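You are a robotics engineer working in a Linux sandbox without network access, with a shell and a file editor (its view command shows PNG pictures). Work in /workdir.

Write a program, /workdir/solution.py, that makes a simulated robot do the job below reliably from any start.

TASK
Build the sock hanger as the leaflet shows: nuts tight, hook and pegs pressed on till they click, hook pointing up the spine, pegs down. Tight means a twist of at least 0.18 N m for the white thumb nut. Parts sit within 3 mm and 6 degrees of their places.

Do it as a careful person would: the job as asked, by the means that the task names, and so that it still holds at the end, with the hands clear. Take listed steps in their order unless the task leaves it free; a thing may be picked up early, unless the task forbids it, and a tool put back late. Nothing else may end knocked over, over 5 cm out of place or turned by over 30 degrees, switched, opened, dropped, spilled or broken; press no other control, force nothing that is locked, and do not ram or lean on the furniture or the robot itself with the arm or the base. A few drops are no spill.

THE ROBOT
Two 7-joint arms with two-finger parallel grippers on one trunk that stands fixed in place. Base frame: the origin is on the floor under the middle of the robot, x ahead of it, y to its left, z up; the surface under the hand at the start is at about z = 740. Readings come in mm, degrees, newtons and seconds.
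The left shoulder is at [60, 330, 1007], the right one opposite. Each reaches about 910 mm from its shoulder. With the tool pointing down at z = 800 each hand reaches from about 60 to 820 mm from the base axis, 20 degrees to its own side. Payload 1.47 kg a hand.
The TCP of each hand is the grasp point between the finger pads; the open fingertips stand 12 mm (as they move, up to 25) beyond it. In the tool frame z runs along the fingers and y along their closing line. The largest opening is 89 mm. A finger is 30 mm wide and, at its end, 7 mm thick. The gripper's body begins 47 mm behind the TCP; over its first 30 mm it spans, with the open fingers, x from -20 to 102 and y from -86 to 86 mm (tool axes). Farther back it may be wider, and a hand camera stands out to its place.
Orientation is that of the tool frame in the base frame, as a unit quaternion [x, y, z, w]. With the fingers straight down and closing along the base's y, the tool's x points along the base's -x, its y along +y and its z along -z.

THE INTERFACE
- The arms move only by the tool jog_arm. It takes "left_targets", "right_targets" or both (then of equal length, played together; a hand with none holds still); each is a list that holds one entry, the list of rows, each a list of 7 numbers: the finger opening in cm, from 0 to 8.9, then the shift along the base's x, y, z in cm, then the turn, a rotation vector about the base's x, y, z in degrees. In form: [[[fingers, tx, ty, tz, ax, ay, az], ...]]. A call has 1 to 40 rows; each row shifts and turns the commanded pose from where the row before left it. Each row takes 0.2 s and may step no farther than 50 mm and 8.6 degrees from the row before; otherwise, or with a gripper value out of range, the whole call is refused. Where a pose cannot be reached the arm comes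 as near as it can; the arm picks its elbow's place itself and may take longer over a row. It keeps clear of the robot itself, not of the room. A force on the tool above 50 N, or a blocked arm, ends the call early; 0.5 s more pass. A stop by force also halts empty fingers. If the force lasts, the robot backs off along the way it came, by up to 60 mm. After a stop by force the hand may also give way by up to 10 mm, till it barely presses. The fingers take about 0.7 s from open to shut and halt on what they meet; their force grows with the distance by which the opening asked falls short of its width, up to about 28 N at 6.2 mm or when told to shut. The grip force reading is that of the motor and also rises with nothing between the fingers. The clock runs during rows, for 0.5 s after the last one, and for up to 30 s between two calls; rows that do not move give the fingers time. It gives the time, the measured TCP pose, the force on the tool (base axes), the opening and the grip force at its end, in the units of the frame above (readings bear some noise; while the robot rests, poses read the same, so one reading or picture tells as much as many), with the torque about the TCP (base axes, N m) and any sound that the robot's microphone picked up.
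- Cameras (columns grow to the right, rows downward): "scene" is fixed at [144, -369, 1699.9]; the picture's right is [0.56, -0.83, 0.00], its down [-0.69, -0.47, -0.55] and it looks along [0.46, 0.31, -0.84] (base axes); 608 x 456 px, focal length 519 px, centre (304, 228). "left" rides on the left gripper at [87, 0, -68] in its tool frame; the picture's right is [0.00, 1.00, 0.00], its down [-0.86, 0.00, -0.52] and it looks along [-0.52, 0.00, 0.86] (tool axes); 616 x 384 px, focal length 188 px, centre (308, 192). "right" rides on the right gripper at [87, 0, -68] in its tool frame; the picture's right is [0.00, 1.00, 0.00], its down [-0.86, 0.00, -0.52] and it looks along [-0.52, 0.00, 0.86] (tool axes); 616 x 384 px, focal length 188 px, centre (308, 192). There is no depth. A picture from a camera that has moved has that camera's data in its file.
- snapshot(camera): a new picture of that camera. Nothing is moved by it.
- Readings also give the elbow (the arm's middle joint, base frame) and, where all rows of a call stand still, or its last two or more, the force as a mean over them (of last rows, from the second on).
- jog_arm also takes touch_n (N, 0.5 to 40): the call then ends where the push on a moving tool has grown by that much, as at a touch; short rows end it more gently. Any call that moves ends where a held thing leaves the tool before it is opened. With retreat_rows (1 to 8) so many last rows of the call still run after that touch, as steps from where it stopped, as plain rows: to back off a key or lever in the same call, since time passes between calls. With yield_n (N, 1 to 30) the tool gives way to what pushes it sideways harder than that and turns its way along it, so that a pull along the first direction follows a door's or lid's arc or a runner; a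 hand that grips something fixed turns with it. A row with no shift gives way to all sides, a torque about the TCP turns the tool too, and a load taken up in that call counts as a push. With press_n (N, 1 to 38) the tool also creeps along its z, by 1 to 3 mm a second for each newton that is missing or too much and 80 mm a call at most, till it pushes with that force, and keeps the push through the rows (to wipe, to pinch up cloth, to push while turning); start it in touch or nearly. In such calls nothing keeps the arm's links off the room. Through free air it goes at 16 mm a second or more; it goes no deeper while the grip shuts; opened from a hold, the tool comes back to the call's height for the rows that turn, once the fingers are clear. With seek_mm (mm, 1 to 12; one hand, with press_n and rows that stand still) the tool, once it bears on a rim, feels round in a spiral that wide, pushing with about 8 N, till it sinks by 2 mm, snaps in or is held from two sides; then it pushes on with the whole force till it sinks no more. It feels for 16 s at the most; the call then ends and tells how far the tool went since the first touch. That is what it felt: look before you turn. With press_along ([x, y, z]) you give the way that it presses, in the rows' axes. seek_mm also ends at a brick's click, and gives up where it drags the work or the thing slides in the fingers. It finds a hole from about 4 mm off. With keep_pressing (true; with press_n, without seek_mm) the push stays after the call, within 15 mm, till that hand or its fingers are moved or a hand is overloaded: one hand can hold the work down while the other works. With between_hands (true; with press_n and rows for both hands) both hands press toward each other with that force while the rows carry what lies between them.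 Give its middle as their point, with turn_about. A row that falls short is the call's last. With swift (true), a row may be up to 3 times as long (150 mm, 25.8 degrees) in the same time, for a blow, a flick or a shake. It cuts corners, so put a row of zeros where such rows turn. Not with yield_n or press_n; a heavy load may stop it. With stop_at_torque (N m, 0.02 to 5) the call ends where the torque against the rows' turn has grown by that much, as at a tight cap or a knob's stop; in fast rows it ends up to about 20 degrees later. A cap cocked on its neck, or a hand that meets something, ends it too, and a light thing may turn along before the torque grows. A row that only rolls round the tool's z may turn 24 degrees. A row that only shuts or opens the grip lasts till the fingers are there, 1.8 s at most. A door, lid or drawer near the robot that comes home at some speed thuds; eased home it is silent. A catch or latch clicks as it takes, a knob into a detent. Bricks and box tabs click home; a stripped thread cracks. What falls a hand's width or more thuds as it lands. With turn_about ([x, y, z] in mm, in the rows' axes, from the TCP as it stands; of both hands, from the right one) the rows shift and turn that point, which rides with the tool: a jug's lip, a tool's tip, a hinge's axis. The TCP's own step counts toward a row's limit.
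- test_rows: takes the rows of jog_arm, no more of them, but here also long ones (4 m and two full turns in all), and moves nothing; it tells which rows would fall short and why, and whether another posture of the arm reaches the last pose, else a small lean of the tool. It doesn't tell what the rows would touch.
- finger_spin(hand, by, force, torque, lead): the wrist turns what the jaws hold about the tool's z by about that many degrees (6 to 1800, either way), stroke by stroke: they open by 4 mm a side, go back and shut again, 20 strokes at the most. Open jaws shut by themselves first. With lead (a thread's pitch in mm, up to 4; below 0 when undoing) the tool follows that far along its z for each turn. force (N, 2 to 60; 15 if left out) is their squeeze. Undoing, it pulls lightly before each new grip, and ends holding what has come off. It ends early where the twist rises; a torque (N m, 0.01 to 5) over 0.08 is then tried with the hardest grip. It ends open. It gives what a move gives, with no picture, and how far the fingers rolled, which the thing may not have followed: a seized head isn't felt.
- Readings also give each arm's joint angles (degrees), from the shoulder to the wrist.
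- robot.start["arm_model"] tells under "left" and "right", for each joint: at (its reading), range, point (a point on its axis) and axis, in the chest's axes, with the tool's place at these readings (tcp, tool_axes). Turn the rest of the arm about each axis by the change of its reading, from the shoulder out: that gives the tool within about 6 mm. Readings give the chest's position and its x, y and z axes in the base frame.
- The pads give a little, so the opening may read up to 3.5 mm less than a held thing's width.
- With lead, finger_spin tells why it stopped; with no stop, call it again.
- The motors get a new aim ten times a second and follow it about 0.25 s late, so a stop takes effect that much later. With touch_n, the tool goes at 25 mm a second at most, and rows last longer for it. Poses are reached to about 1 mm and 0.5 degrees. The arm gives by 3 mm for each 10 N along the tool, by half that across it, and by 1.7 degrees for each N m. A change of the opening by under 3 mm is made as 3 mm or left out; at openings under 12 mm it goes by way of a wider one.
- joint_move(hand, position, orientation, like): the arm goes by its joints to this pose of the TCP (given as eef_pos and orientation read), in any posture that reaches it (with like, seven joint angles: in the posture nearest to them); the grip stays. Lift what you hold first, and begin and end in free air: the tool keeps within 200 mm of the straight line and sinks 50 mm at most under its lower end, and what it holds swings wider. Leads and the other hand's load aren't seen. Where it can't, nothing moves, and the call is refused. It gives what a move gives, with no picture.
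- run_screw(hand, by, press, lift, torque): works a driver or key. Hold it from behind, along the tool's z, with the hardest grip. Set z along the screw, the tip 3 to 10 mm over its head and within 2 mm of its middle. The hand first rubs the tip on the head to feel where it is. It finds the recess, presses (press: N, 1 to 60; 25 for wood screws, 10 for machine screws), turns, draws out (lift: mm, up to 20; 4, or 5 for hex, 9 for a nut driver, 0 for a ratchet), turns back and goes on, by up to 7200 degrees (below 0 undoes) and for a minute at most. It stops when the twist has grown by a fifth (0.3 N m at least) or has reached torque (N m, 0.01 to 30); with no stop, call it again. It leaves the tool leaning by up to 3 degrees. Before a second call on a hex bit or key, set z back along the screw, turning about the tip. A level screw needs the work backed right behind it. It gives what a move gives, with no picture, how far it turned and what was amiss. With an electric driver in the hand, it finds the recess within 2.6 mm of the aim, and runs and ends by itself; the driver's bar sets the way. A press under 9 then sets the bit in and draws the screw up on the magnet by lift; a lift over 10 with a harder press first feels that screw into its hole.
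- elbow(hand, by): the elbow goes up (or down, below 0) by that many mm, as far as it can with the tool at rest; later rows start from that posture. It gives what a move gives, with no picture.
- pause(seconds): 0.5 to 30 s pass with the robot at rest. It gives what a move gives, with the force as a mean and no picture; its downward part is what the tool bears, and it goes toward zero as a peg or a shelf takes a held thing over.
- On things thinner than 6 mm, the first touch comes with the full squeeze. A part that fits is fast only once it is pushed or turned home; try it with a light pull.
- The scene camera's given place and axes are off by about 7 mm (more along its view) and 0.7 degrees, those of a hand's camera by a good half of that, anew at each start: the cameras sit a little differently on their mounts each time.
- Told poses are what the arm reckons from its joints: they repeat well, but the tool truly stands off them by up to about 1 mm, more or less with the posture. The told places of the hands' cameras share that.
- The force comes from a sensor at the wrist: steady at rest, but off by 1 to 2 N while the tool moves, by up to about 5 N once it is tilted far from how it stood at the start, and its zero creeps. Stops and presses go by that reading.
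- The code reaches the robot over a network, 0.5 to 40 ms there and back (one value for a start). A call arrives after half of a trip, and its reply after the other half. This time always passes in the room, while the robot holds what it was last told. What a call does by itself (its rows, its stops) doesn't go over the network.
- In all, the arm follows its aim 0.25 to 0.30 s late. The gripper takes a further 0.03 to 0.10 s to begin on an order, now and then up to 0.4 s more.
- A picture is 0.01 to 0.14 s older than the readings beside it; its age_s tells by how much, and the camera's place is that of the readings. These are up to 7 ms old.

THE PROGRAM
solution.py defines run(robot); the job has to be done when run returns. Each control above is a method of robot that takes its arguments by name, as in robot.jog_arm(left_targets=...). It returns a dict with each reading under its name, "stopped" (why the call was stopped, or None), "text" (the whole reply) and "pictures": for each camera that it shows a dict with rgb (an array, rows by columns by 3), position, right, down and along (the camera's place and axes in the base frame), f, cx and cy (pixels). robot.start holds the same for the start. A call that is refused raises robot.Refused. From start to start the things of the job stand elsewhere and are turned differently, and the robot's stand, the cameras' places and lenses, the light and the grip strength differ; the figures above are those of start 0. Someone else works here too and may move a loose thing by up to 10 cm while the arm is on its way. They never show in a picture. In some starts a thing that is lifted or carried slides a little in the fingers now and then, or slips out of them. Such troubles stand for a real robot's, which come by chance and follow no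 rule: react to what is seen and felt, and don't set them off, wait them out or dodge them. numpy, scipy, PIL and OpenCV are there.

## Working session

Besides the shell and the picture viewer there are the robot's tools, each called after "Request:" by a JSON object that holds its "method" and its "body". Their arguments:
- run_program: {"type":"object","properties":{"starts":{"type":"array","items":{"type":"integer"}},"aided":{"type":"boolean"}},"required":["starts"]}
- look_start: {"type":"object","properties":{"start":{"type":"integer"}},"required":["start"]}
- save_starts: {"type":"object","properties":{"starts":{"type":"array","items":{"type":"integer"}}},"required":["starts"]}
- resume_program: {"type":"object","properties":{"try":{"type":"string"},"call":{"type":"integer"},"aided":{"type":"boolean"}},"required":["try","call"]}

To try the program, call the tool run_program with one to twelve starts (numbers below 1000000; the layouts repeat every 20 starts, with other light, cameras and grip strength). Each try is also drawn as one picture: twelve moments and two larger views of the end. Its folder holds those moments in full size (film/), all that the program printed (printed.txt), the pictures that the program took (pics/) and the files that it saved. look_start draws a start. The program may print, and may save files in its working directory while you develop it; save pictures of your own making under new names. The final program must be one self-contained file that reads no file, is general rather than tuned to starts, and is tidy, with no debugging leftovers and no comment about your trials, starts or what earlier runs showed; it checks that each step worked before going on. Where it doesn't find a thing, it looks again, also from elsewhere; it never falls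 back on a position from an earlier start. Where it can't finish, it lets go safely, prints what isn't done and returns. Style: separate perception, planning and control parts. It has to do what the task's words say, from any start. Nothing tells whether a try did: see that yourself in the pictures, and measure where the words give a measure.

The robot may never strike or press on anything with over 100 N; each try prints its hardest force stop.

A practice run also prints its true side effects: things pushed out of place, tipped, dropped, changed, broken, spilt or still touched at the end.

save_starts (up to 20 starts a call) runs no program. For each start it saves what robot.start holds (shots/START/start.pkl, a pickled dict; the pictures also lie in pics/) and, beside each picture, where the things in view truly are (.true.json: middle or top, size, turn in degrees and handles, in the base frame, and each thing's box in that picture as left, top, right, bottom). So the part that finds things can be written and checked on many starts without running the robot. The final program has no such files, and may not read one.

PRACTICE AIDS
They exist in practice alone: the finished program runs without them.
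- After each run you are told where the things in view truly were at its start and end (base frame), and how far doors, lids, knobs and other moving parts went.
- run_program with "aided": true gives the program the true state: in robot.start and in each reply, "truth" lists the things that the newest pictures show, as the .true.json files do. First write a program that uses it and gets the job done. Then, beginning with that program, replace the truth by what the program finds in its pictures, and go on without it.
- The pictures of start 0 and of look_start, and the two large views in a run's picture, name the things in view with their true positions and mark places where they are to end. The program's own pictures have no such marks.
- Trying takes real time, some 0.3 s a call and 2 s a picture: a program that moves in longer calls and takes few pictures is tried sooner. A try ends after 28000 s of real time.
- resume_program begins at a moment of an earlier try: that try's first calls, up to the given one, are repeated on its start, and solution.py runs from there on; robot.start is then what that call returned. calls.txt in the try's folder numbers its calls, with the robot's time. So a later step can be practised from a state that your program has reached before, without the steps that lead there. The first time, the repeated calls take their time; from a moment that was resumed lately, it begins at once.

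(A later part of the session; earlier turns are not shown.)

Request:
{"method": "run_program", "body": {"starts": [21,22,29,30,31,33,34,39,35,25,27,36], "aided": true}}

```text
start 21: the program ran to its end; ended at 1137 s after 534 calls; force stops 0; side effects: none; picture: runs/021_start21/film.png
truly, at the start (base frame, mm): white hanger spine middle [608.0, 177.0, 763.0], turned -32.0 degrees; short teal bar middle [569.0, 458.0, 757.0], turned -63.0 degrees; long teal bar middle [706.0, 282.0, 757.0], turned 92.0 degrees; white thumb nut middle [519.0, 298.0, 759.0], turned 25.0 degrees; pink hanger peg middle [732.0, -73.0, 746.0], turned -177.0 degrees; pink hanger peg middle [669.0, -89.0, 756.0], turned -90.0 degrees; pink hanger peg middle [669.0, -141.0, 756.0], turned -90.0 degrees; pink hanger peg middle [655.0, -241.0, 752.0], turned 107.0 degrees; white thumb nut middle [437.0, 235.0, 759.0], turned -102.0 degrees; pink hanger peg middle [554.0, -16.0, 756.0], turned 73.0 degrees; pink hanger peg middle [563.0, -100.0, 756.0], turned 93.0 degrees; pink hanger peg middle [525.0, -169.0, 756.0], turned 8.0 degrees; pink hanger peg middle [499.0, -286.0, 746.0], turned 123.0 degrees; pink hanger peg middle [473.0, -37.0, 756.0], turned -90.0 degrees; pink hanger peg middle [390.0, -145.0, 748.0], turned -74.0 degrees; white hanger hook middle [466.0, 100.0, 758.0], turned 119.0 degrees
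truly, at the end (base frame, mm): white hanger spine middle [553.0, 1.0, 764.0], turned -93.0 degrees; short teal bar middle [572.0, 0.0, 757.0], turned -93.0 degrees; long teal bar middle [485.0, 5.0, 757.0], turned -92.0 degrees; white thumb nut middle [579.0, -1.0, 773.0], turned 85.0 degrees; pink hanger peg middle [449.0, -30.0, 756.0], turned -92.0 degrees; pink hanger peg middle [540.0, 50.0, 756.0], turned -94.0 degrees; pink hanger peg middle [535.0, -46.0, 756.0], turned -94.0 degrees; pink hanger peg middle [447.0, -78.0, 756.0], turned -93.0 degrees; white thumb nut middle [491.0, 4.0, 773.0], turned -43.0 degrees; pink hanger peg middle [543.0, 106.0, 756.0], turned -94.0 degrees; pink hanger peg middle [532.0, -102.0, 756.0], turned -93.0 degrees; pink hanger peg middle [456.0, 140.0, 756.0], turned -92.0 degrees; pink hanger peg middle [452.0, 43.0, 756.0], turned -94.0 degrees; pink hanger peg middle [454.0, 91.0, 756.0], turned -93.0 degrees; pink hanger peg middle [444.0, -128.0, 756.0], turned -93.0 degrees; white hanger hook middle [654.0, -4.0, 758.0], turned -92.0 degrees
peg 3 of the long bar: the part looks different from each side
The sock hanger is built.
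t 1137.4 cpu 101

start 22: the program ran to its end; ended at 1312 s after 579 calls; force stops 0; side effects: none; picture: runs/021_start22/film.png
truly, at the start (base frame, mm): white hanger spine middle [670.0, 76.0, 763.0], turned -156.0 degrees; short teal bar middle [624.0, 529.0, 757.0], turned 2.0 degrees; long teal bar middle [565.0, 432.0, 757.0], turned 0.0 degrees; white thumb nut middle [399.0, 91.0, 751.0], turned 93.0 degrees; pink hanger peg middle [758.0, -82.0, 746.0], turned 150.0 degrees; pink hanger peg middle [618.0, -272.0, 746.0], turned 121.0 degrees; pink hanger peg middle [483.0, -231.0, 756.0], turned 167.0 degrees; pink hanger peg middle [653.0, -202.0, 756.0], turned 88.0 degrees; white thumb nut middle [700.0, 232.0, 759.0], turned 28.0 degrees; pink hanger peg middle [559.0, -12.0, 756.0], turned 17.0 degrees; pink hanger peg middle [526.0, -248.0, 750.0], turned 7.0 degrees; pink hanger peg middle [492.0, -137.0, 756.0], turned 81.0 degrees; pink hanger peg middle [556.0, -107.0, 756.0], turned 12.0 degrees; pink hanger peg middle [484.0, -17.0, 756.0], turned -15.0 degrees; pink hanger peg middle [395.0, -147.0, 750.0], turned -88.0 degrees; white hanger hook middle [594.0, 314.0, 758.0], turned 70.0 degrees
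truly, at the end (base frame, mm): white hanger spine middle [551.0, 8.0, 764.0], turned -89.0 degrees; short teal bar middle [571.0, 8.0, 757.0], turned -89.0 degrees; long teal bar middle [483.0, 7.0, 757.0], turned -89.0 degrees; white thumb nut middle [489.0, 7.0, 773.0], turned 106.0 degrees; pink hanger peg middle [450.0, -128.0, 756.0], turned -90.0 degrees; pink hanger peg middle [448.0, 91.0, 756.0], turned -89.0 degrees; pink hanger peg middle [449.0, -78.0, 756.0], turned -90.0 degrees; pink hanger peg middle [447.0, 140.0, 756.0], turned -89.0 degrees; white thumb nut middle [577.0, 8.0, 773.0], turned -95.0 degrees; pink hanger peg middle [534.0, 110.0, 756.0], turned -86.0 degrees; pink hanger peg middle [448.0, 42.0, 756.0], turned -89.0 degrees; pink hanger peg middle [537.0, -39.0, 756.0], turned -91.0 degrees; pink hanger peg middle [535.0, 55.0, 756.0], turned -88.0 degrees; pink hanger peg middle [538.0, -95.0, 756.0], turned -91.0 degrees; pink hanger peg middle [449.0, -30.0, 756.0], turned -89.0 degrees; white hanger hook middle [652.0, 9.0, 758.0], turned -90.0 degrees
The sock hanger is built.
t 1312.1 cpu 102

start 29: the program ran to its end; ended at 1243 s after 570 calls; force stops 0; side effects: none; picture: runs/021_start29/film.png
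truly, at the start (base frame, mm): white hanger spine middle [534.0, 98.0, 763.0], turned 119.0 degrees; short teal bar middle [619.0, 484.0, 757.0], turned 174.0 degrees; long teal bar middle [608.0, 375.0, 757.0], turned 1.0 degrees; white thumb nut middle [594.0, 247.0, 759.0], turned 141.0 degrees; pink hanger peg middle [862.0, -142.0, 746.0], turned 149.0 degrees; pink hanger peg middle [607.0, -309.0, 748.0], turned 0.0 degrees; pink hanger peg middle [647.0, -103.0, 756.0], turned 0.0 degrees; pink hanger peg middle [623.0, -197.0, 756.0], turned 54.0 degrees; white thumb nut middle [603.0, 299.0, 759.0], turned -85.0 degrees; pink hanger peg middle [586.0, -80.0, 756.0], turned -2.0 degrees; pink hanger peg middle [537.0, -204.0, 756.0], turned 34.0 degrees; pink hanger peg middle [435.0, -177.0, 748.0], turned -54.0 degrees; pink hanger peg middle [712.0, -263.0, 756.0], turned -50.0 degrees; pink hanger peg middle [527.0, -69.0, 756.0], turned -55.0 degrees; pink hanger peg middle [526.0, -290.0, 756.0], turned -160.0 degrees; white hanger hook middle [723.0, 149.0, 758.0], turned 66.0 degrees
truly, at the end (base frame, mm): white hanger spine middle [599.0, -1.0, 764.0], turned -89.0 degrees; short teal bar middle [619.0, -1.0, 757.0], turned -89.0 degrees; long teal bar middle [531.0, -2.0, 757.0], turned -89.0 degrees; white thumb nut middle [537.0, -2.0, 773.0], turned 68.0 degrees; pink hanger peg middle [499.0, -137.0, 756.0], turned -89.0 degrees; pink hanger peg middle [497.0, -39.0, 756.0], turned -89.0 degrees; pink hanger peg middle [585.0, -106.0, 756.0], turned -89.0 degrees; pink hanger peg middle [493.0, 131.0, 756.0], turned -88.0 degrees; white thumb nut middle [625.0, -1.0, 773.0], turned -36.0 degrees; pink hanger peg middle [583.0, 46.0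, 756.0], turned -89.0 degrees; pink hanger peg middle [584.0, -49.0, 756.0], turned -89.0 degrees; pink hanger peg middle [498.0, -88.0, 756.0], turned -89.0 degrees; pink hanger peg middle [494.0, 82.0, 756.0], turned -89.0 degrees; pink hanger peg middle [582.0, 102.0, 756.0], turned -88.0 degrees; pink hanger peg middle [495.0, 33.0, 756.0], turned -88.0 degrees; white hanger hook middle [700.0, 0.0, 758.0], turned -90.0 degrees
The sock hanger is built.
t 1242.6 cpu 102

start 30: the program ran to its end; ended at 1296 s after 597 calls; force stops 0; side effects: none; picture: runs/021_start30/film.png
truly, at the start (base frame, mm): white hanger spine middle [608.0, -90.0, 763.0], turned 61.0 degrees; short teal bar middle [509.0, 410.0, 754.0], turned 10.0 degrees; long teal bar middle [503.0, 281.0, 757.0], turned 0.0 degrees; white thumb nut middle [368.0, -5.0, 759.0], turned 87.0 degrees; pink hanger peg middle [793.0, -222.0, 746.0], turned -72.0 degrees; pink hanger peg middle [650.0, -223.0, 756.0], turned -113.0 degrees; pink hanger peg middle [632.0, -456.0, 746.0], turned 167.0 degrees; pink hanger peg middle [627.0, -294.0, 756.0], turned -21.0 degrees; white thumb nut middle [383.0, 165.0, 759.0], turned -169.0 degrees; pink hanger peg middle [345.0, -181.0, 748.0], turned -98.0 degrees; pink hanger peg middle [485.0, -460.0, 746.0], turned 18.0 degrees; pink hanger peg middle [415.0, -292.0, 756.0], turned 129.0 degrees; pink hanger peg middle [559.0, -305.0, 756.0], turned -72.0 degrees; pink hanger peg middle [477.0, -192.0, 756.0], turned 168.0 degrees; pink hanger peg middle [335.0, -296.0, 746.0], turned 155.0 degrees; white hanger hook middle [644.0, 173.0, 758.0], turned 82.0 degrees
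truly, at the end (base frame, mm): white hanger spine middle [503.0, 11.0, 764.0], turned -85.0 degrees; short teal bar middle [523.0, 13.0, 757.0], turned -85.0 degrees; long teal bar middle [435.0, 5.0, 757.0], turned -83.0 degrees; white thumb nut middle [441.0, 6.0, 773.0], turned 73.0 degrees; pink hanger peg middle [410.0, -83.0, 756.0], turned -84.0 degrees; pink hanger peg middle [484.0, 58.0, 756.0], turned -86.0 degrees; pink hanger peg middle [405.0, -35.0, 756.0], turned -83.0 degrees; pink hanger peg middle [496.0, -93.0, 756.0], turned -87.0 degrees; white thumb nut middle [529.0, 13.0, 773.0], turned 108.0 degrees; pink hanger peg middle [524.0, -194.0, 756.0], turned -92.0 degrees; pink hanger peg middle [396.0, 38.0, 756.0], turned -85.0 degrees; pink hanger peg middle [391.0, 85.0, 756.0], turned -83.0 degrees; pink hanger peg middle [491.0, -38.0, 756.0], turned -86.0 degrees; pink hanger peg middle [479.0, 113.0, 756.0], turned -86.0 degrees; pink hanger peg middle [385.0, 134.0, 756.0], turned -83.0 degrees; white hanger hook middle [604.0, 20.0, 758.0], turned -84.0 degrees
peg 5 of the long bar: the fingers did not close on the part
peg 6 of the long bar: the fingers did not close on the part
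peg 6 of the long bar: the robot refused a call (it found no way there; nothing moved)
peg 6 of the long bar: the robot refused a call (it found no way there; nothing moved)
peg 6 of the long bar: the robot refused a call (it found no way there; nothing moved)
peg 6 of the long bar: the robot refused a call (it found no way there; nothing moved)
peg 6 of the long bar: the robot refused a call (it found no way there; nothing moved)
peg 6 of the long bar: the robot refused a call (it found no way there; nothing moved)
peg 6 of the long bar: the robot refused a call (it found no way there; nothing moved)
peg 6 of the long bar: the robot refused a call (it found no way there; nothing moved)
peg 6 of the long bar: the robot refused a call (it found no way there; nothing moved)
The long bar is left a little out of square.
Not done: peg 6 of the long bar
t 1295.5 cpu 97

start 31: the program ran to its end; ended at 1400 s after 671 calls; force stops 0; side effects: none; picture: runs/021_start31/film.png
truly, at the start (base frame, mm): white hanger spine middle [542.0, 230.0, 763.0], turned -5.0 degrees; short teal bar middle [565.0, 497.0, 757.0], turned 0.0 degrees; long teal bar middle [565.0, 432.0, 757.0], turned 0.0 degrees; white thumb nut middle [401.0, 389.0, 753.0], turned 89.0 degrees; pink hanger peg middle [750.0, -34.0, 746.0], turned -12.0 degrees; pink hanger peg middle [669.0, -89.0, 756.0], turned -90.0 degrees; pink hanger peg middle [702.0, -297.0, 746.0], turned 151.0 degrees; pink hanger peg middle [689.0, -227.0, 756.0], turned 89.0 degrees; white thumb nut middle [450.0, 241.0, 759.0], turned -123.0 degrees; pink hanger peg middle [571.0, -37.0, 756.0], turned -90.0 degrees; pink hanger peg middle [587.0, -271.0, 746.0], turned -101.0 degrees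; pink hanger peg middle [395.0, -121.0, 750.0], turned -90.0 degrees; pink hanger peg middle [673.0, -130.0, 756.0], turned 82.0 degrees; pink hanger peg middle [444.0, -14.0, 756.0], turned 134.0 degrees; pink hanger peg middle [476.0, -122.0, 756.0], turned 11.0 degrees; white hanger hook middle [701.0, 311.0, 758.0], turned 37.0 degrees
truly, at the end (base frame, mm): white hanger spine middle [576.0, -13.0, 764.0], turned -98.0 degrees; short teal bar middle [596.0, -16.0, 757.0], turned -98.0 degrees; long teal bar middle [509.0, -4.0, 757.0], turned -98.0 degrees; white thumb nut middle [602.0, -17.0, 773.0], turned 140.0 degrees; pink hanger peg middle [463.0, -84.0, 756.0], turned -96.0 degrees; pink hanger peg middle [568.0, 37.0, 756.0], turned -98.0 degrees; pink hanger peg middle [486.0, 85.0, 756.0], turned -97.0 degrees; pink hanger peg middle [456.0, -131.0, 756.0], turned -99.0 degrees; white thumb nut middle [515.0, -4.0, 773.0], turned -52.0 degrees; pink hanger peg middle [546.0, -113.0, 756.0], turned -98.0 degrees; pink hanger peg middle [493.0, 134.0, 756.0], turned -98.0 degrees; pink hanger peg middle [470.0, -35.0, 756.0], turned -98.0 degrees; pink hanger peg middle [479.0, 37.0, 756.0], turned -97.0 degrees; pink hanger peg middle [576.0, 92.0, 756.0], turned -98.0 degrees; pink hanger peg middle [554.0, -58.0, 756.0], turned -99.0 degrees; white hanger hook middle [676.0, -28.0, 758.0], turned -98.0 degrees
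long bar: the fingers did not close on the part
peg 1 of the short bar: the part does not lie right in its seat
peg 4 of the long bar: the right hand was stopped in row 4 (right hand): the held thing left the tool; the commanded pose is now the measured one
peg 6 of the long bar: the right hand was stopped in row 20 (right hand): the held thing left the tool; the commanded pose is now the measured one
peg 6 of the long bar: the part has shifted in the fingers
The sock hanger is built.
t 1399.8 cpu 127

start 33: the program ran to its end; ended at 1191 s after 508 calls; force stops 0; side effects: none; picture: runs/021_start33/film.png
truly, at the start (base frame, mm): white hanger spine middle [591.0, -23.0, 763.0], turned 100.0 degrees; short teal bar middle [621.0, 356.0, 757.0], turned -1.0 degrees; long teal bar middle [620.0, 291.0, 757.0], turned -1.0 degrees; white thumb nut middle [582.0, 144.0, 759.0], turned 106.0 degrees; pink hanger peg middle [887.0, -321.0, 746.0], turned 154.0 degrees; pink hanger peg middle [550.0, -298.0, 756.0], turned -150.0 degrees; pink hanger peg middle [672.0, -443.0, 746.0], turned 161.0 degrees; pink hanger peg middle [740.0, -430.0, 746.0], turned -25.0 degrees; white thumb nut middle [533.0, 86.0, 759.0], turned -137.0 degrees; pink hanger peg middle [621.0, -179.0, 756.0], turned -91.0 degrees; pink hanger peg middle [558.0, -450.0, 746.0], turned 84.0 degrees; pink hanger peg middle [708.0, -267.0, 756.0], turned -177.0 degrees; pink hanger peg middle [476.0, -317.0, 756.0], turned 86.0 degrees; pink hanger peg middle [501.0, -172.0, 756.0], turned -138.0 degrees; pink hanger peg middle [465.0, -249.0, 756.0], turned 139.0 degrees; white hanger hook middle [699.0, 139.0, 758.0], turned -97.0 degrees
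truly, at the end (base frame, mm): white hanger spine middle [600.0, 1.0, 764.0], turned -87.0 degrees; short teal bar middle [620.0, 2.0, 757.0], turned -87.0 degrees; long teal bar middle [533.0, -3.0, 757.0], turned -87.0 degrees; white thumb nut middle [538.0, -2.0, 773.0], turned 161.0 degrees; pink hanger peg middle [505.0, -139.0, 756.0], turned -87.0 degrees; pink hanger peg middle [590.0, -104.0, 756.0], turned -87.0 degrees; pink hanger peg middle [496.0, 32.0, 756.0], turned -90.0 degrees; pink hanger peg middle [493.0, 81.0, 756.0], turned -89.0 degrees; white thumb nut middle [626.0, 2.0, 773.0], turned -75.0 degrees; pink hanger peg middle [579.0, 104.0, 756.0], turned -86.0 degrees; pink hanger peg middle [502.0, -90.0, 756.0], turned -87.0 degrees; pink hanger peg middle [587.0, -47.0, 756.0], turned -87.0 degrees; pink hanger peg middle [500.0, -41.0, 756.0], turned -86.0 degrees; pink hanger peg middle [582.0, 48.0, 756.0], turned -86.0 degrees; pink hanger peg middle [490.0, 129.0, 756.0], turned -88.0 degrees; white hanger hook middle [701.0, 6.0, 758.0], turned -88.0 degrees
spine: the left hand was stopped in row 3 (left hand): the held thing left the tool; the commanded pose is now the measured one
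hook: the left hand was stopped in row 3 (left hand): the held thing left the tool; the commanded pose is now the measured one
peg 5 of the long bar: the right hand was stopped in row 3 (right hand): the held thing left the tool; the commanded pose is now the measured one
The sock hanger is built.
t 1191.3 cpu 91

start 34: the program ran to its end; ended at 1299 s after 627 calls; force stops 0; side effects: none; picture: runs/021_start34/film.png
truly, at the start (base frame, mm): white hanger spine middle [605.0, 182.0, 763.0], turned 1.0 degrees; short teal bar middle [543.0, 434.0, 757.0], turned 12.0 degrees; long teal bar middle [465.0, 332.0, 757.0], turned 0.0 degrees; white thumb nut middle [315.0, 276.0, 759.0], turned 31.0 degrees; pink hanger peg middle [698.0, -282.0, 746.0], turned 43.0 degrees; pink hanger peg middle [372.0, -321.0, 756.0], turned -34.0 degrees; pink hanger peg middle [602.0, -387.0, 746.0], turned 107.0 degrees; pink hanger peg middle [600.0, -296.0, 756.0], turned 147.0 degrees; white thumb nut middle [365.0, 212.0, 759.0], turned 36.0 degrees; pink hanger peg middle [313.0, -127.0, 756.0], turned -176.0 degrees; pink hanger peg middle [297.0, -304.0, 748.0], turned -90.0 degrees; pink hanger peg middle [464.0, -190.0, 756.0], turned -92.0 degrees; pink hanger peg middle [369.0, -243.0, 756.0], turned -35.0 degrees; pink hanger peg middle [483.0, -120.0, 756.0], turned 149.0 degrees; pink hanger peg middle [452.0, -405.0, 746.0], turned 39.0 degrees; white hanger hook middle [468.0, 174.0, 758.0], turned 63.0 degrees
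truly, at the end (base frame, mm): white hanger spine middle [450.0, 9.0, 764.0], turned -82.0 degrees; short teal bar middle [470.0, 11.0, 757.0], turned -82.0 degrees; long teal bar middle [383.0, -2.0, 757.0], turned -79.0 degrees; white thumb nut middle [476.0, 12.0, 773.0], turned -119.0 degrees; pink hanger peg middle [323.0, 124.0, 756.0], turned -80.0 degrees; pink hanger peg middle [342.0, 27.0, 756.0], turned -80.0 degrees; pink hanger peg middle [355.0, -44.0, 756.0], turned -79.0 degrees; pink hanger peg middle [450.0, -96.0, 756.0], turned -84.0 degrees; white thumb nut middle [389.0, 0.0, 773.0], turned 64.0 degrees; pink hanger peg middle [365.0, -92.0, 756.0], turned -78.0 degrees; pink hanger peg middle [374.0, -140.0, 756.0], turned -80.0 degrees; pink hanger peg middle [421.0, 109.0, 756.0], turned -82.0 degrees; pink hanger peg middle [442.0, -41.0, 756.0], turned -82.0 degrees; pink hanger peg middle [429.0, 53.0, 756.0], turned -81.0 degrees; pink hanger peg middle [332.0, 76.0, 756.0], turned -81.0 degrees; white hanger hook middle [550.0, 23.0, 758.0], turned -82.0 degrees
short bar: the fingers did not close on the part
peg 1 of the long bar: the right hand was stopped in row 5 (right hand): the held thing left the tool; the commanded pose is now the measured one
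peg 4 of the long bar: the part has shifted in the fingers
The long bar is left a little out of square.
The sock hanger is built.
t 1299.4 cpu 101

start 39: the program ran to its end; ended at 1237 s after 554 calls; force stops 0; side effects: none; picture: runs/021_start39/film.png
truly, at the start (base frame, mm): white hanger spine middle [736.0, 257.0, 763.0], turned 44.0 degrees; short teal bar middle [715.0, 507.0, 756.0], turned 25.0 degrees; long teal bar middle [625.0, 392.0, 757.0], turned -1.0 degrees; white thumb nut middle [521.0, 262.0, 759.0], turned 134.0 degrees; pink hanger peg middle [769.0, -68.0, 756.0], turned 24.0 degrees; pink hanger peg middle [721.0, -131.0, 756.0], turned -91.0 degrees; pink hanger peg middle [720.0, -183.0, 756.0], turned -91.0 degrees; pink hanger peg middle [618.0, -162.0, 756.0], turned 87.0 degrees; white thumb nut middle [456.0, 295.0, 751.0], turned -146.0 degrees; pink hanger peg middle [624.0, -77.0, 756.0], turned -91.0 degrees; pink hanger peg middle [608.0, -118.0, 756.0], turned 85.0 degrees; pink hanger peg middle [560.0, -359.0, 746.0], turned 26.0 degrees; pink hanger peg middle [633.0, -338.0, 746.0], turned 5.0 degrees; pink hanger peg middle [499.0, -70.0, 756.0], turned -95.0 degrees; pink hanger peg middle [517.0, -257.0, 756.0], turned 168.0 degrees; white hanger hook middle [553.0, 28.0, 758.0], turned -12.0 degrees
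truly, at the end (base frame, mm): white hanger spine middle [614.0, 6.0, 764.0], turned -88.0 degrees; short teal bar middle [633.0, 7.0, 757.0], turned -88.0 degrees; long teal bar middle [546.0, 4.0, 757.0], turned -88.0 degrees; white thumb nut middle [552.0, 5.0, 773.0], turned 69.0 degrees; pink hanger peg middle [515.0, -130.0, 756.0], turned -89.0 degrees; pink hanger peg middle [602.0, -97.0, 756.0], turned -89.0 degrees; pink hanger peg middle [597.0, 54.0, 756.0], turned -88.0 degrees; pink hanger peg middle [514.0, -82.0, 756.0], turned -89.0 degrees; white thumb nut middle [640.0, 7.0, 773.0], turned -83.0 degrees; pink hanger peg middle [600.0, -42.0, 756.0], turned -88.0 degrees; pink hanger peg middle [595.0, 110.0, 756.0], turned -88.0 degrees; pink hanger peg middle [512.0, -33.0, 756.0], turned -88.0 degrees; pink hanger peg middle [510.0, 39.0, 756.0], turned -88.0 degrees; pink hanger peg middle [506.0, 137.0, 756.0], turned -88.0 degrees; pink hanger peg middle [508.0, 88.0, 756.0], turned -88.0 degrees; white hanger hook middle [715.0, 9.0, 758.0], turned -88.0 degrees
short bar: the fingers did not close on the part
The sock hanger is built.
t 1236.8 cpu 113

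start 35: the program ran to its end; ended at 1359 s after 647 calls; force stops 0; side effects: none; picture: runs/021_start35/film.png
truly, at the start (base frame, mm): white hanger spine middle [666.0, 134.0, 763.0], turned -114.0 degrees; short teal bar middle [538.0, 541.0, 757.0], turned -20.0 degrees; long teal bar middle [565.0, 432.0, 757.0], turned 0.0 degrees; white thumb nut middle [414.0, 91.0, 759.0], turned -166.0 degrees; pink hanger peg middle [729.0, 17.0, 752.0], turned -14.0 degrees; pink hanger peg middle [669.0, -89.0, 756.0], turned -90.0 degrees; pink hanger peg middle [517.0, -248.0, 746.0], turned -82.0 degrees; pink hanger peg middle [671.0, -248.0, 751.0], turned -38.0 degrees; white thumb nut middle [639.0, 239.0, 759.0], turned -94.0 degrees; pink hanger peg middle [571.0, -37.0, 756.0], turned -90.0 degrees; pink hanger peg middle [436.0, -178.0, 756.0], turned -167.0 degrees; pink hanger peg middle [397.0, -105.0, 748.0], turned -103.0 degrees; pink hanger peg middle [661.0, -157.0, 756.0], turned -19.0 degrees; pink hanger peg middle [480.0, -21.0, 756.0], turned 14.0 degrees; pink hanger peg middle [578.0, -232.0, 756.0], turned -26.0 degrees; white hanger hook middle [429.0, 256.0, 758.0], turned 122.0 degrees
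truly, at the end (base frame, mm): white hanger spine middle [545.0, 5.0, 764.0], turned -84.0 degrees; short teal bar middle [565.0, 7.0, 757.0], turned -84.0 degrees; long teal bar middle [478.0, -2.0, 757.0], turned -83.0 degrees; white thumb nut middle [484.0, -2.0, 773.0], turned -63.0 degrees; pink hanger peg middle [454.0, -91.0, 756.0], turned -83.0 degrees; pink hanger peg middle [521.0, 105.0, 756.0], turned -81.0 degrees; pink hanger peg middle [438.0, 29.0, 756.0], turned -83.0 degrees; pink hanger peg middle [432.0, 78.0, 756.0], turned -83.0 degrees; white thumb nut middle [571.0, 7.0, 773.0], turned -114.0 degrees; pink hanger peg middle [541.0, -100.0, 756.0], turned -85.0 degrees; pink hanger peg middle [426.0, 126.0, 756.0], turned -83.0 degrees; pink hanger peg middle [460.0, -140.0, 756.0], turned -83.0 degrees; pink hanger peg middle [535.0, -43.0, 756.0], turned -86.0 degrees; pink hanger peg middle [526.0, 51.0, 756.0], turned -85.0 degrees; pink hanger peg middle [447.0, -42.0, 756.0], turned -83.0 degrees; white hanger hook middle [646.0, 16.0, 758.0], turned -83.0 degrees
peg 3 of the long bar: the fingers did not close on the part
The long bar is left a little out of square.
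The sock hanger is built.
t 1359.4 cpu 118

start 25: the program ran to its end; ended at 1265 s after 590 calls; force stops 0; side effects: none; picture: runs/021_start25/film.png
truly, at the start (base frame, mm): white hanger spine middle [673.0, -128.0, 763.0], turned 90.0 degrees; short teal bar middle [563.0, 349.0, 756.0], turned 28.0 degrees; long teal bar middle [613.0, 235.0, 757.0], turned 0.0 degrees; white thumb nut middle [485.0, 24.0, 759.0], turned 28.0 degrees; pink hanger peg middle [806.0, -327.0, 746.0], turned 107.0 degrees; pink hanger peg middle [677.0, -330.0, 756.0], turned -162.0 degrees; pink hanger peg middle [647.0, -503.0, 746.0], turned 161.0 degrees; pink hanger peg middle [574.0, -516.0, 746.0], turned 8.0 degrees; white thumb nut middle [739.0, 52.0, 759.0], turned 48.0 degrees; pink hanger peg middle [618.0, -234.0, 756.0], turned -90.0 degrees; pink hanger peg middle [570.0, -391.0, 756.0], turned -118.0 degrees; pink hanger peg middle [588.0, -305.0, 756.0], turned -166.0 degrees; pink hanger peg middle [746.0, -489.0, 746.0], turned 74.0 degrees; pink hanger peg middle [520.0, -224.0, 756.0], turned 111.0 degrees; pink hanger peg middle [503.0, -289.0, 756.0], turned -118.0 degrees; white hanger hook middle [680.0, -37.0, 758.0], turned -4.0 degrees
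truly, at the end (base frame, mm): white hanger spine middle [602.0, -21.0, 764.0], turned -86.0 degrees; short teal bar middle [622.0, -20.0, 757.0], turned -86.0 degrees; long teal bar middle [534.0, -26.0, 757.0], turned -84.0 degrees; white thumb nut middle [540.0, -26.0, 773.0], turned 35.0 degrees; pink hanger peg middle [515.0, -163.0, 756.0], turned -84.0 degrees; pink hanger peg middle [594.0, -126.0, 756.0], turned -86.0 degrees; pink hanger peg middle [495.0, 5.0, 756.0], turned -83.0 degrees; pink hanger peg middle [490.0, 54.0, 756.0], turned -84.0 degrees; white thumb nut middle [628.0, -20.0, 773.0], turned 89.0 degrees; pink hanger peg middle [580.0, 82.0, 756.0], turned -87.0 degrees; pink hanger peg middle [484.0, 103.0, 756.0], turned -83.0 degrees; pink hanger peg middle [583.0, 25.0, 756.0], turned -86.0 degrees; pink hanger peg middle [509.0, -116.0, 756.0], turned -82.0 degrees; pink hanger peg middle [504.0, -66.0, 756.0], turned -84.0 degrees; pink hanger peg middle [590.0, -70.0, 756.0], turned -87.0 degrees; white hanger hook middle [703.0, -13.0, 758.0], turned -84.0 degrees
The long bar is left a little out of square.
The sock hanger is built.
t 1264.7 cpu 94

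start 27: the program ran to its end; ended at 1316 s after 605 calls; force stops 0; side effects: none; picture: runs/021_start27/film.png
truly, at the start (base frame, mm): white hanger spine middle [617.0, -94.0, 763.0], turned 101.0 degrees; short teal bar middle [555.0, 357.0, 756.0], turned -33.0 degrees; long teal bar middle [565.0, 232.0, 757.0], turned 0.0 degrees; white thumb nut middle [668.0, 13.0, 759.0], turned -53.0 degrees; pink hanger peg middle [717.0, -210.0, 756.0], turned -90.0 degrees; pink hanger peg middle [669.0, -289.0, 756.0], turned -90.0 degrees; pink hanger peg middle [486.0, -341.0, 756.0], turned -10.0 degrees; pink hanger peg middle [660.0, -349.0, 756.0], turned 76.0 degrees; white thumb nut middle [429.0, 29.0, 759.0], turned 81.0 degrees; pink hanger peg middle [586.0, -232.0, 756.0], turned 92.0 degrees; pink hanger peg middle [593.0, -343.0, 756.0], turned -173.0 degrees; pink hanger peg middle [471.0, -485.0, 746.0], turned 129.0 degrees; pink hanger peg middle [428.0, -274.0, 756.0], turned -85.0 degrees; pink hanger peg middle [473.0, -237.0, 756.0], turned -90.0 degrees; pink hanger peg middle [650.0, -476.0, 746.0], turned 51.0 degrees; white hanger hook middle [512.0, 43.0, 758.0], turned -156.0 degrees
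truly, at the end (base frame, mm): white hanger spine middle [563.0, -3.0, 764.0], turned -88.0 degrees; short teal bar middle [582.0, -2.0, 757.0], turned -88.0 degrees; long teal bar middle [495.0, -5.0, 757.0], turned -88.0 degrees; white thumb nut middle [501.0, -5.0, 773.0], turned -156.0 degrees; pink hanger peg middle [463.0, -91.0, 756.0], turned -87.0 degrees; pink hanger peg middle [546.0, 45.0, 756.0], turned -89.0 degrees; pink hanger peg middle [456.0, 129.0, 756.0], turned -89.0 degrees; pink hanger peg middle [461.0, -42.0, 756.0], turned -87.0 degrees; white thumb nut middle [589.0, -2.0, 773.0], turned 125.0 degrees; pink hanger peg middle [459.0, 30.0, 756.0], turned -88.0 degrees; pink hanger peg middle [549.0, -51.0, 756.0], turned -90.0 degrees; pink hanger peg middle [457.0, 79.0, 756.0], turned -89.0 degrees; pink hanger peg middle [550.0, -107.0, 756.0], turned -89.0 degrees; pink hanger peg middle [544.0, 101.0, 756.0], turned -88.0 degrees; pink hanger peg middle [464.0, -141.0, 756.0], turned -86.0 degrees; white hanger hook middle [664.0, 0.0, 758.0], turned -88.0 degrees
short bar: the left hand was stopped in row 3 (left hand): the held thing left the tool; the commanded pose is now the measured one
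peg 1 of the short bar: the part has shifted in the fingers
The sock hanger is built.
t 1315.7 cpu 107

start 36: the program ran to its end; ended at 1206 s after 550 calls; force stops 0; side effects: none; picture: runs/021_start36/film.png
truly, at the start (base frame, mm): white hanger spine middle [570.0, -148.0, 763.0], turned 66.0 degrees; short teal bar middle [581.0, 307.0, 757.0], turned 0.0 degrees; long teal bar middle [581.0, 242.0, 757.0], turned 0.0 degrees; white thumb nut middle [601.0, 11.0, 759.0], turned -72.0 degrees; pink hanger peg middle [680.0, -228.0, 756.0], turned -90.0 degrees; pink hanger peg middle [601.0, -412.0, 756.0], turned -8.0 degrees; pink hanger peg middle [488.0, -378.0, 756.0], turned -99.0 degrees; pink hanger peg middle [499.0, -439.0, 748.0], turned 27.0 degrees; white thumb nut middle [488.0, 18.0, 759.0], turned -118.0 degrees; pink hanger peg middle [582.0, -227.0, 756.0], turned -90.0 degrees; pink hanger peg middle [564.0, -401.0, 756.0], turned -1.0 degrees; pink hanger peg middle [661.0, -494.0, 746.0], turned -152.0 degrees; pink hanger peg middle [487.0, -338.0, 756.0], turned -93.0 degrees; pink hanger peg middle [484.0, -226.0, 756.0], turned -90.0 degrees; pink hanger peg middle [696.0, -380.0, 756.0], turned 96.0 degrees; white hanger hook middle [654.0, 130.0, 758.0], turned 166.0 degrees
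truly, at the end (base frame, mm): white hanger spine middle [558.0, -6.0, 764.0], turned -94.0 degrees; short teal bar middle [578.0, -8.0, 757.0], turned -94.0 degrees; long teal bar middle [490.0, -1.0, 757.0], turned -95.0 degrees; white thumb nut middle [496.0, -2.0, 773.0], turned 110.0 degrees; pink hanger peg middle [452.0, -34.0, 756.0], turned -95.0 degrees; pink hanger peg middle [462.0, 87.0, 756.0], turned -95.0 degrees; pink hanger peg middle [466.0, 136.0, 756.0], turned -95.0 degrees; pink hanger peg middle [444.0, -132.0, 756.0], turned -94.0 degrees; white thumb nut middle [584.0, -8.0, 773.0], turned -130.0 degrees; pink hanger peg middle [549.0, 97.0, 756.0], turned -91.0 degrees; pink hanger peg middle [536.0, -109.0, 756.0], turned -94.0 degrees; pink hanger peg middle [458.0, 38.0, 756.0], turned -95.0 degrees; pink hanger peg middle [540.0, -53.0, 756.0], turned -94.0 degrees; pink hanger peg middle [546.0, 42.0, 756.0], turned -93.0 degrees; pink hanger peg middle [449.0, -82.0, 756.0], turned -96.0 degrees; white hanger hook middle [659.0, -11.0, 758.0], turned -91.0 degrees
The sock hanger is built.
t 1205.8 cpu 95
```

```bash
cd /workdir; for s in 21 22 29 30 31 33 34 39 35 25 27 36; do echo $s $(grep "= swing_of" runs/021_start$s/trace.txt | sed 's/.*-> //; s/, /,/g; s/\.0\b//g'); done; sed -n '/> square_up/,$p' runs/021_start34/trace.txt | cut -c1-170 | sed -n 5,24p; sed -n '/> build ( peg 6 of the long/,$p' runs/021_start30/trace.txt | cut -c1-190 | grep -B14 -m1 "no way there"
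```

```text
21 0.72 [0,1,178,50]
22 -0.37 [0,0,195,-6]
29 2.52 [0,2,157,53] 1.11 [0,2,158,54] 0.59 [0,0,157,53]
30 1.59 [0,2,158,192] 1.42 [0,2,158,193] 1.54 [0,2,158,193] 1.38 [0,2,159,193]
31 0.44 [0,0,238,46]
33 0.11 [0,0,248,12]
34 2.51 [0,3,-37,146] 2.46 [0,3,-37,146] 2.52 [-1,2,-38,146] 2.55 [-1,2,-38,146]
39 1.21 [0,1,157,5] 0.33 [0,0,157,5]
35 2.45 [-1,2,21,-30] 1.76 [0,2,21,-30] 1.72 [0,2,22,-29] 1.37 [-1,1,21,-30]
25 2.50 [0,3,121,176] 2.53 [0,2,121,175] 2.54 [0,2,121,175] 2.49 [0,2,121,175]
27 1.98 [0,2,-67,213] 2.08 [0,1,-68,212] 0.21 [0,0,-68,213]
36 2.21 [0,2,204,-36] -0.61 [0,-1,204,-36]
 1196.8   = swing_of ( long ) -> 2.51 [0.0, 3.0, -37.0, 146.0]
 1199.0   #557 jog_arm left 4  [440.3,3.2,821.6] F [-0.1,-0.4,0.6] w 35.9 q [66,20,-27,120,13,43,33]    
 1201.2   #558 jog_arm right 8  [469.7,-189.8,1039.8] F [-0.2,0.0,-0.6] w 0.0 q [84,-18,-57,114,-16,76,32]    
 1201.2   > swing_to (right [470.0,-190.0,1040.0]f0p0)
 1202.7     #559 joint_move right 0  [470.2,-189.8,1040.1] F [-0.1,0.5,-0.9] w 0.0 q [48,-10,-27,115,-5,74,23]    
 1202.7   < swing_to  -> None 
 1206.2   #560 jog_arm right 15  [405.1,-131.9,836.4] F [-0.2,0.3,-0.9] w 0.0 q [45,-3,-24,147,42,35,73]    
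 1206.2   > hold_down (right [405.3,-132.6,790.0]f-86p-25)
 1207.2     #561 jog_arm right 2  [404.9,-133.0,796.2] F [-0.3,0.2,-0.7] w 0.0 q [45,4,-23,147,54,32,62]    
 1208.8     #562 jog_arm right 5 {'press_n': 10, 'press_along': [0, 0, -1], 'keep_pressing': True} [406.3,-132.5,790.3] F [-2.1,1.2,7.9] w 0.0 q [45,6,-22,146,56,32,60]  
 1208.8   < hold_down  -> None 
 1208.8   #563 picture 100 left
 1210.5   #564 jog_arm left 2  [441.2,4.4,797.8] F [-0.4,-0.3,0.5] w 35.9 q [65,22,-25,120,15,40,32]    
 1212.2     #565 jog_arm left 6 {'touch_n': 4} [441.8,3.5,775.7] F [-0.4,-0.3,0.5] w 35.9 q [64,26,-24,120,17,37,30]    
 1212.2   = feel_toward (left [441.6,3.8,775.7]f2p0) -> -0.01 
 1212.2   > wrench (left [441.4,6.3,775.7]f5p0)
 1213.4     #566 jog_arm left 1  [442.6,4.6,775.7] F [0.5,2.1,0.3] w 22.0 q [64,25,-24,121,17,37,30]    
 1214.3     #567 jog_arm left 2  [439.8,4.1,776.0] F [-2.8,0.7,0.7] w 22.0 q [65,25,-24,121,17,37,32]    
 1215.2     #568 jog_arm left 1  [441.5,5.3,776.1] F [-0.2,-0.3,0.3] w 35.9 q [65,25,-24,121,17,37,33]    
 1215.2   < wrench  -> None 
 1159.2     > examine ( <peg [617,-146,756] y-85 t0> )
 1159.2     < examine  -> None <peg [617,-146,756] y-85 t0> err[2.0,-1.1,0.0,-0.1]tt0 agr0.58
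 1159.2     > grasp (right <hold right g0 [629.7,-145.0,776.8]f5p0 c0.2 fits>)
 1160.3       #498 jog_arm right 2  [629.7,-144.6,798.2] F [-0.2,-0.5,-0.2] w 32.3 q [-23,51,54,93,-46,60,40]    
 1162.1         #499 jog_arm right 6 {'touch_n': 4} [629.7,-145.8,776.7] F [0.2,-0.4,-0.1] w 32.3 q [-22,54,53,93,-48,59,41]    
 1162.1       = feel_toward (right [629.7,-145.0,776.8]f5p0) -> -0.14 
 1163.0       #500 jog_arm right 1  [629.8,-145.7,776.9] F [0.0,-0.4,-0.1] w 18.6 q [-22,54,53,93,-48,59,41]    
 1164.2       #501 jog_arm right 3  [630.0,-146.0,822.7] F [0.1,-0.3,-0.4] w 18.6 q [-24,49,55,92,-44,63,39]    
 1164.2     < grasp  -> None 
 1164.2   < take  -> right 
 1164.2   > put_in ( right peg 6 of the long bar)
 1164.2     > line_up ( right peg 6 of the long bar)
 1166.8       #502 jog_arm right 10  [469.8,-189.7,1040.0] F [0.0,-0.3,-0.4] w 18.6 q [-83,27,115,113,-24,80,39]    
 1166.8       > swing_to (right [470.0,-190.0,1040.0]f0p0)
 1166.8       ! swing_to the robot refused a call (it found no way there; nothing moved)
```

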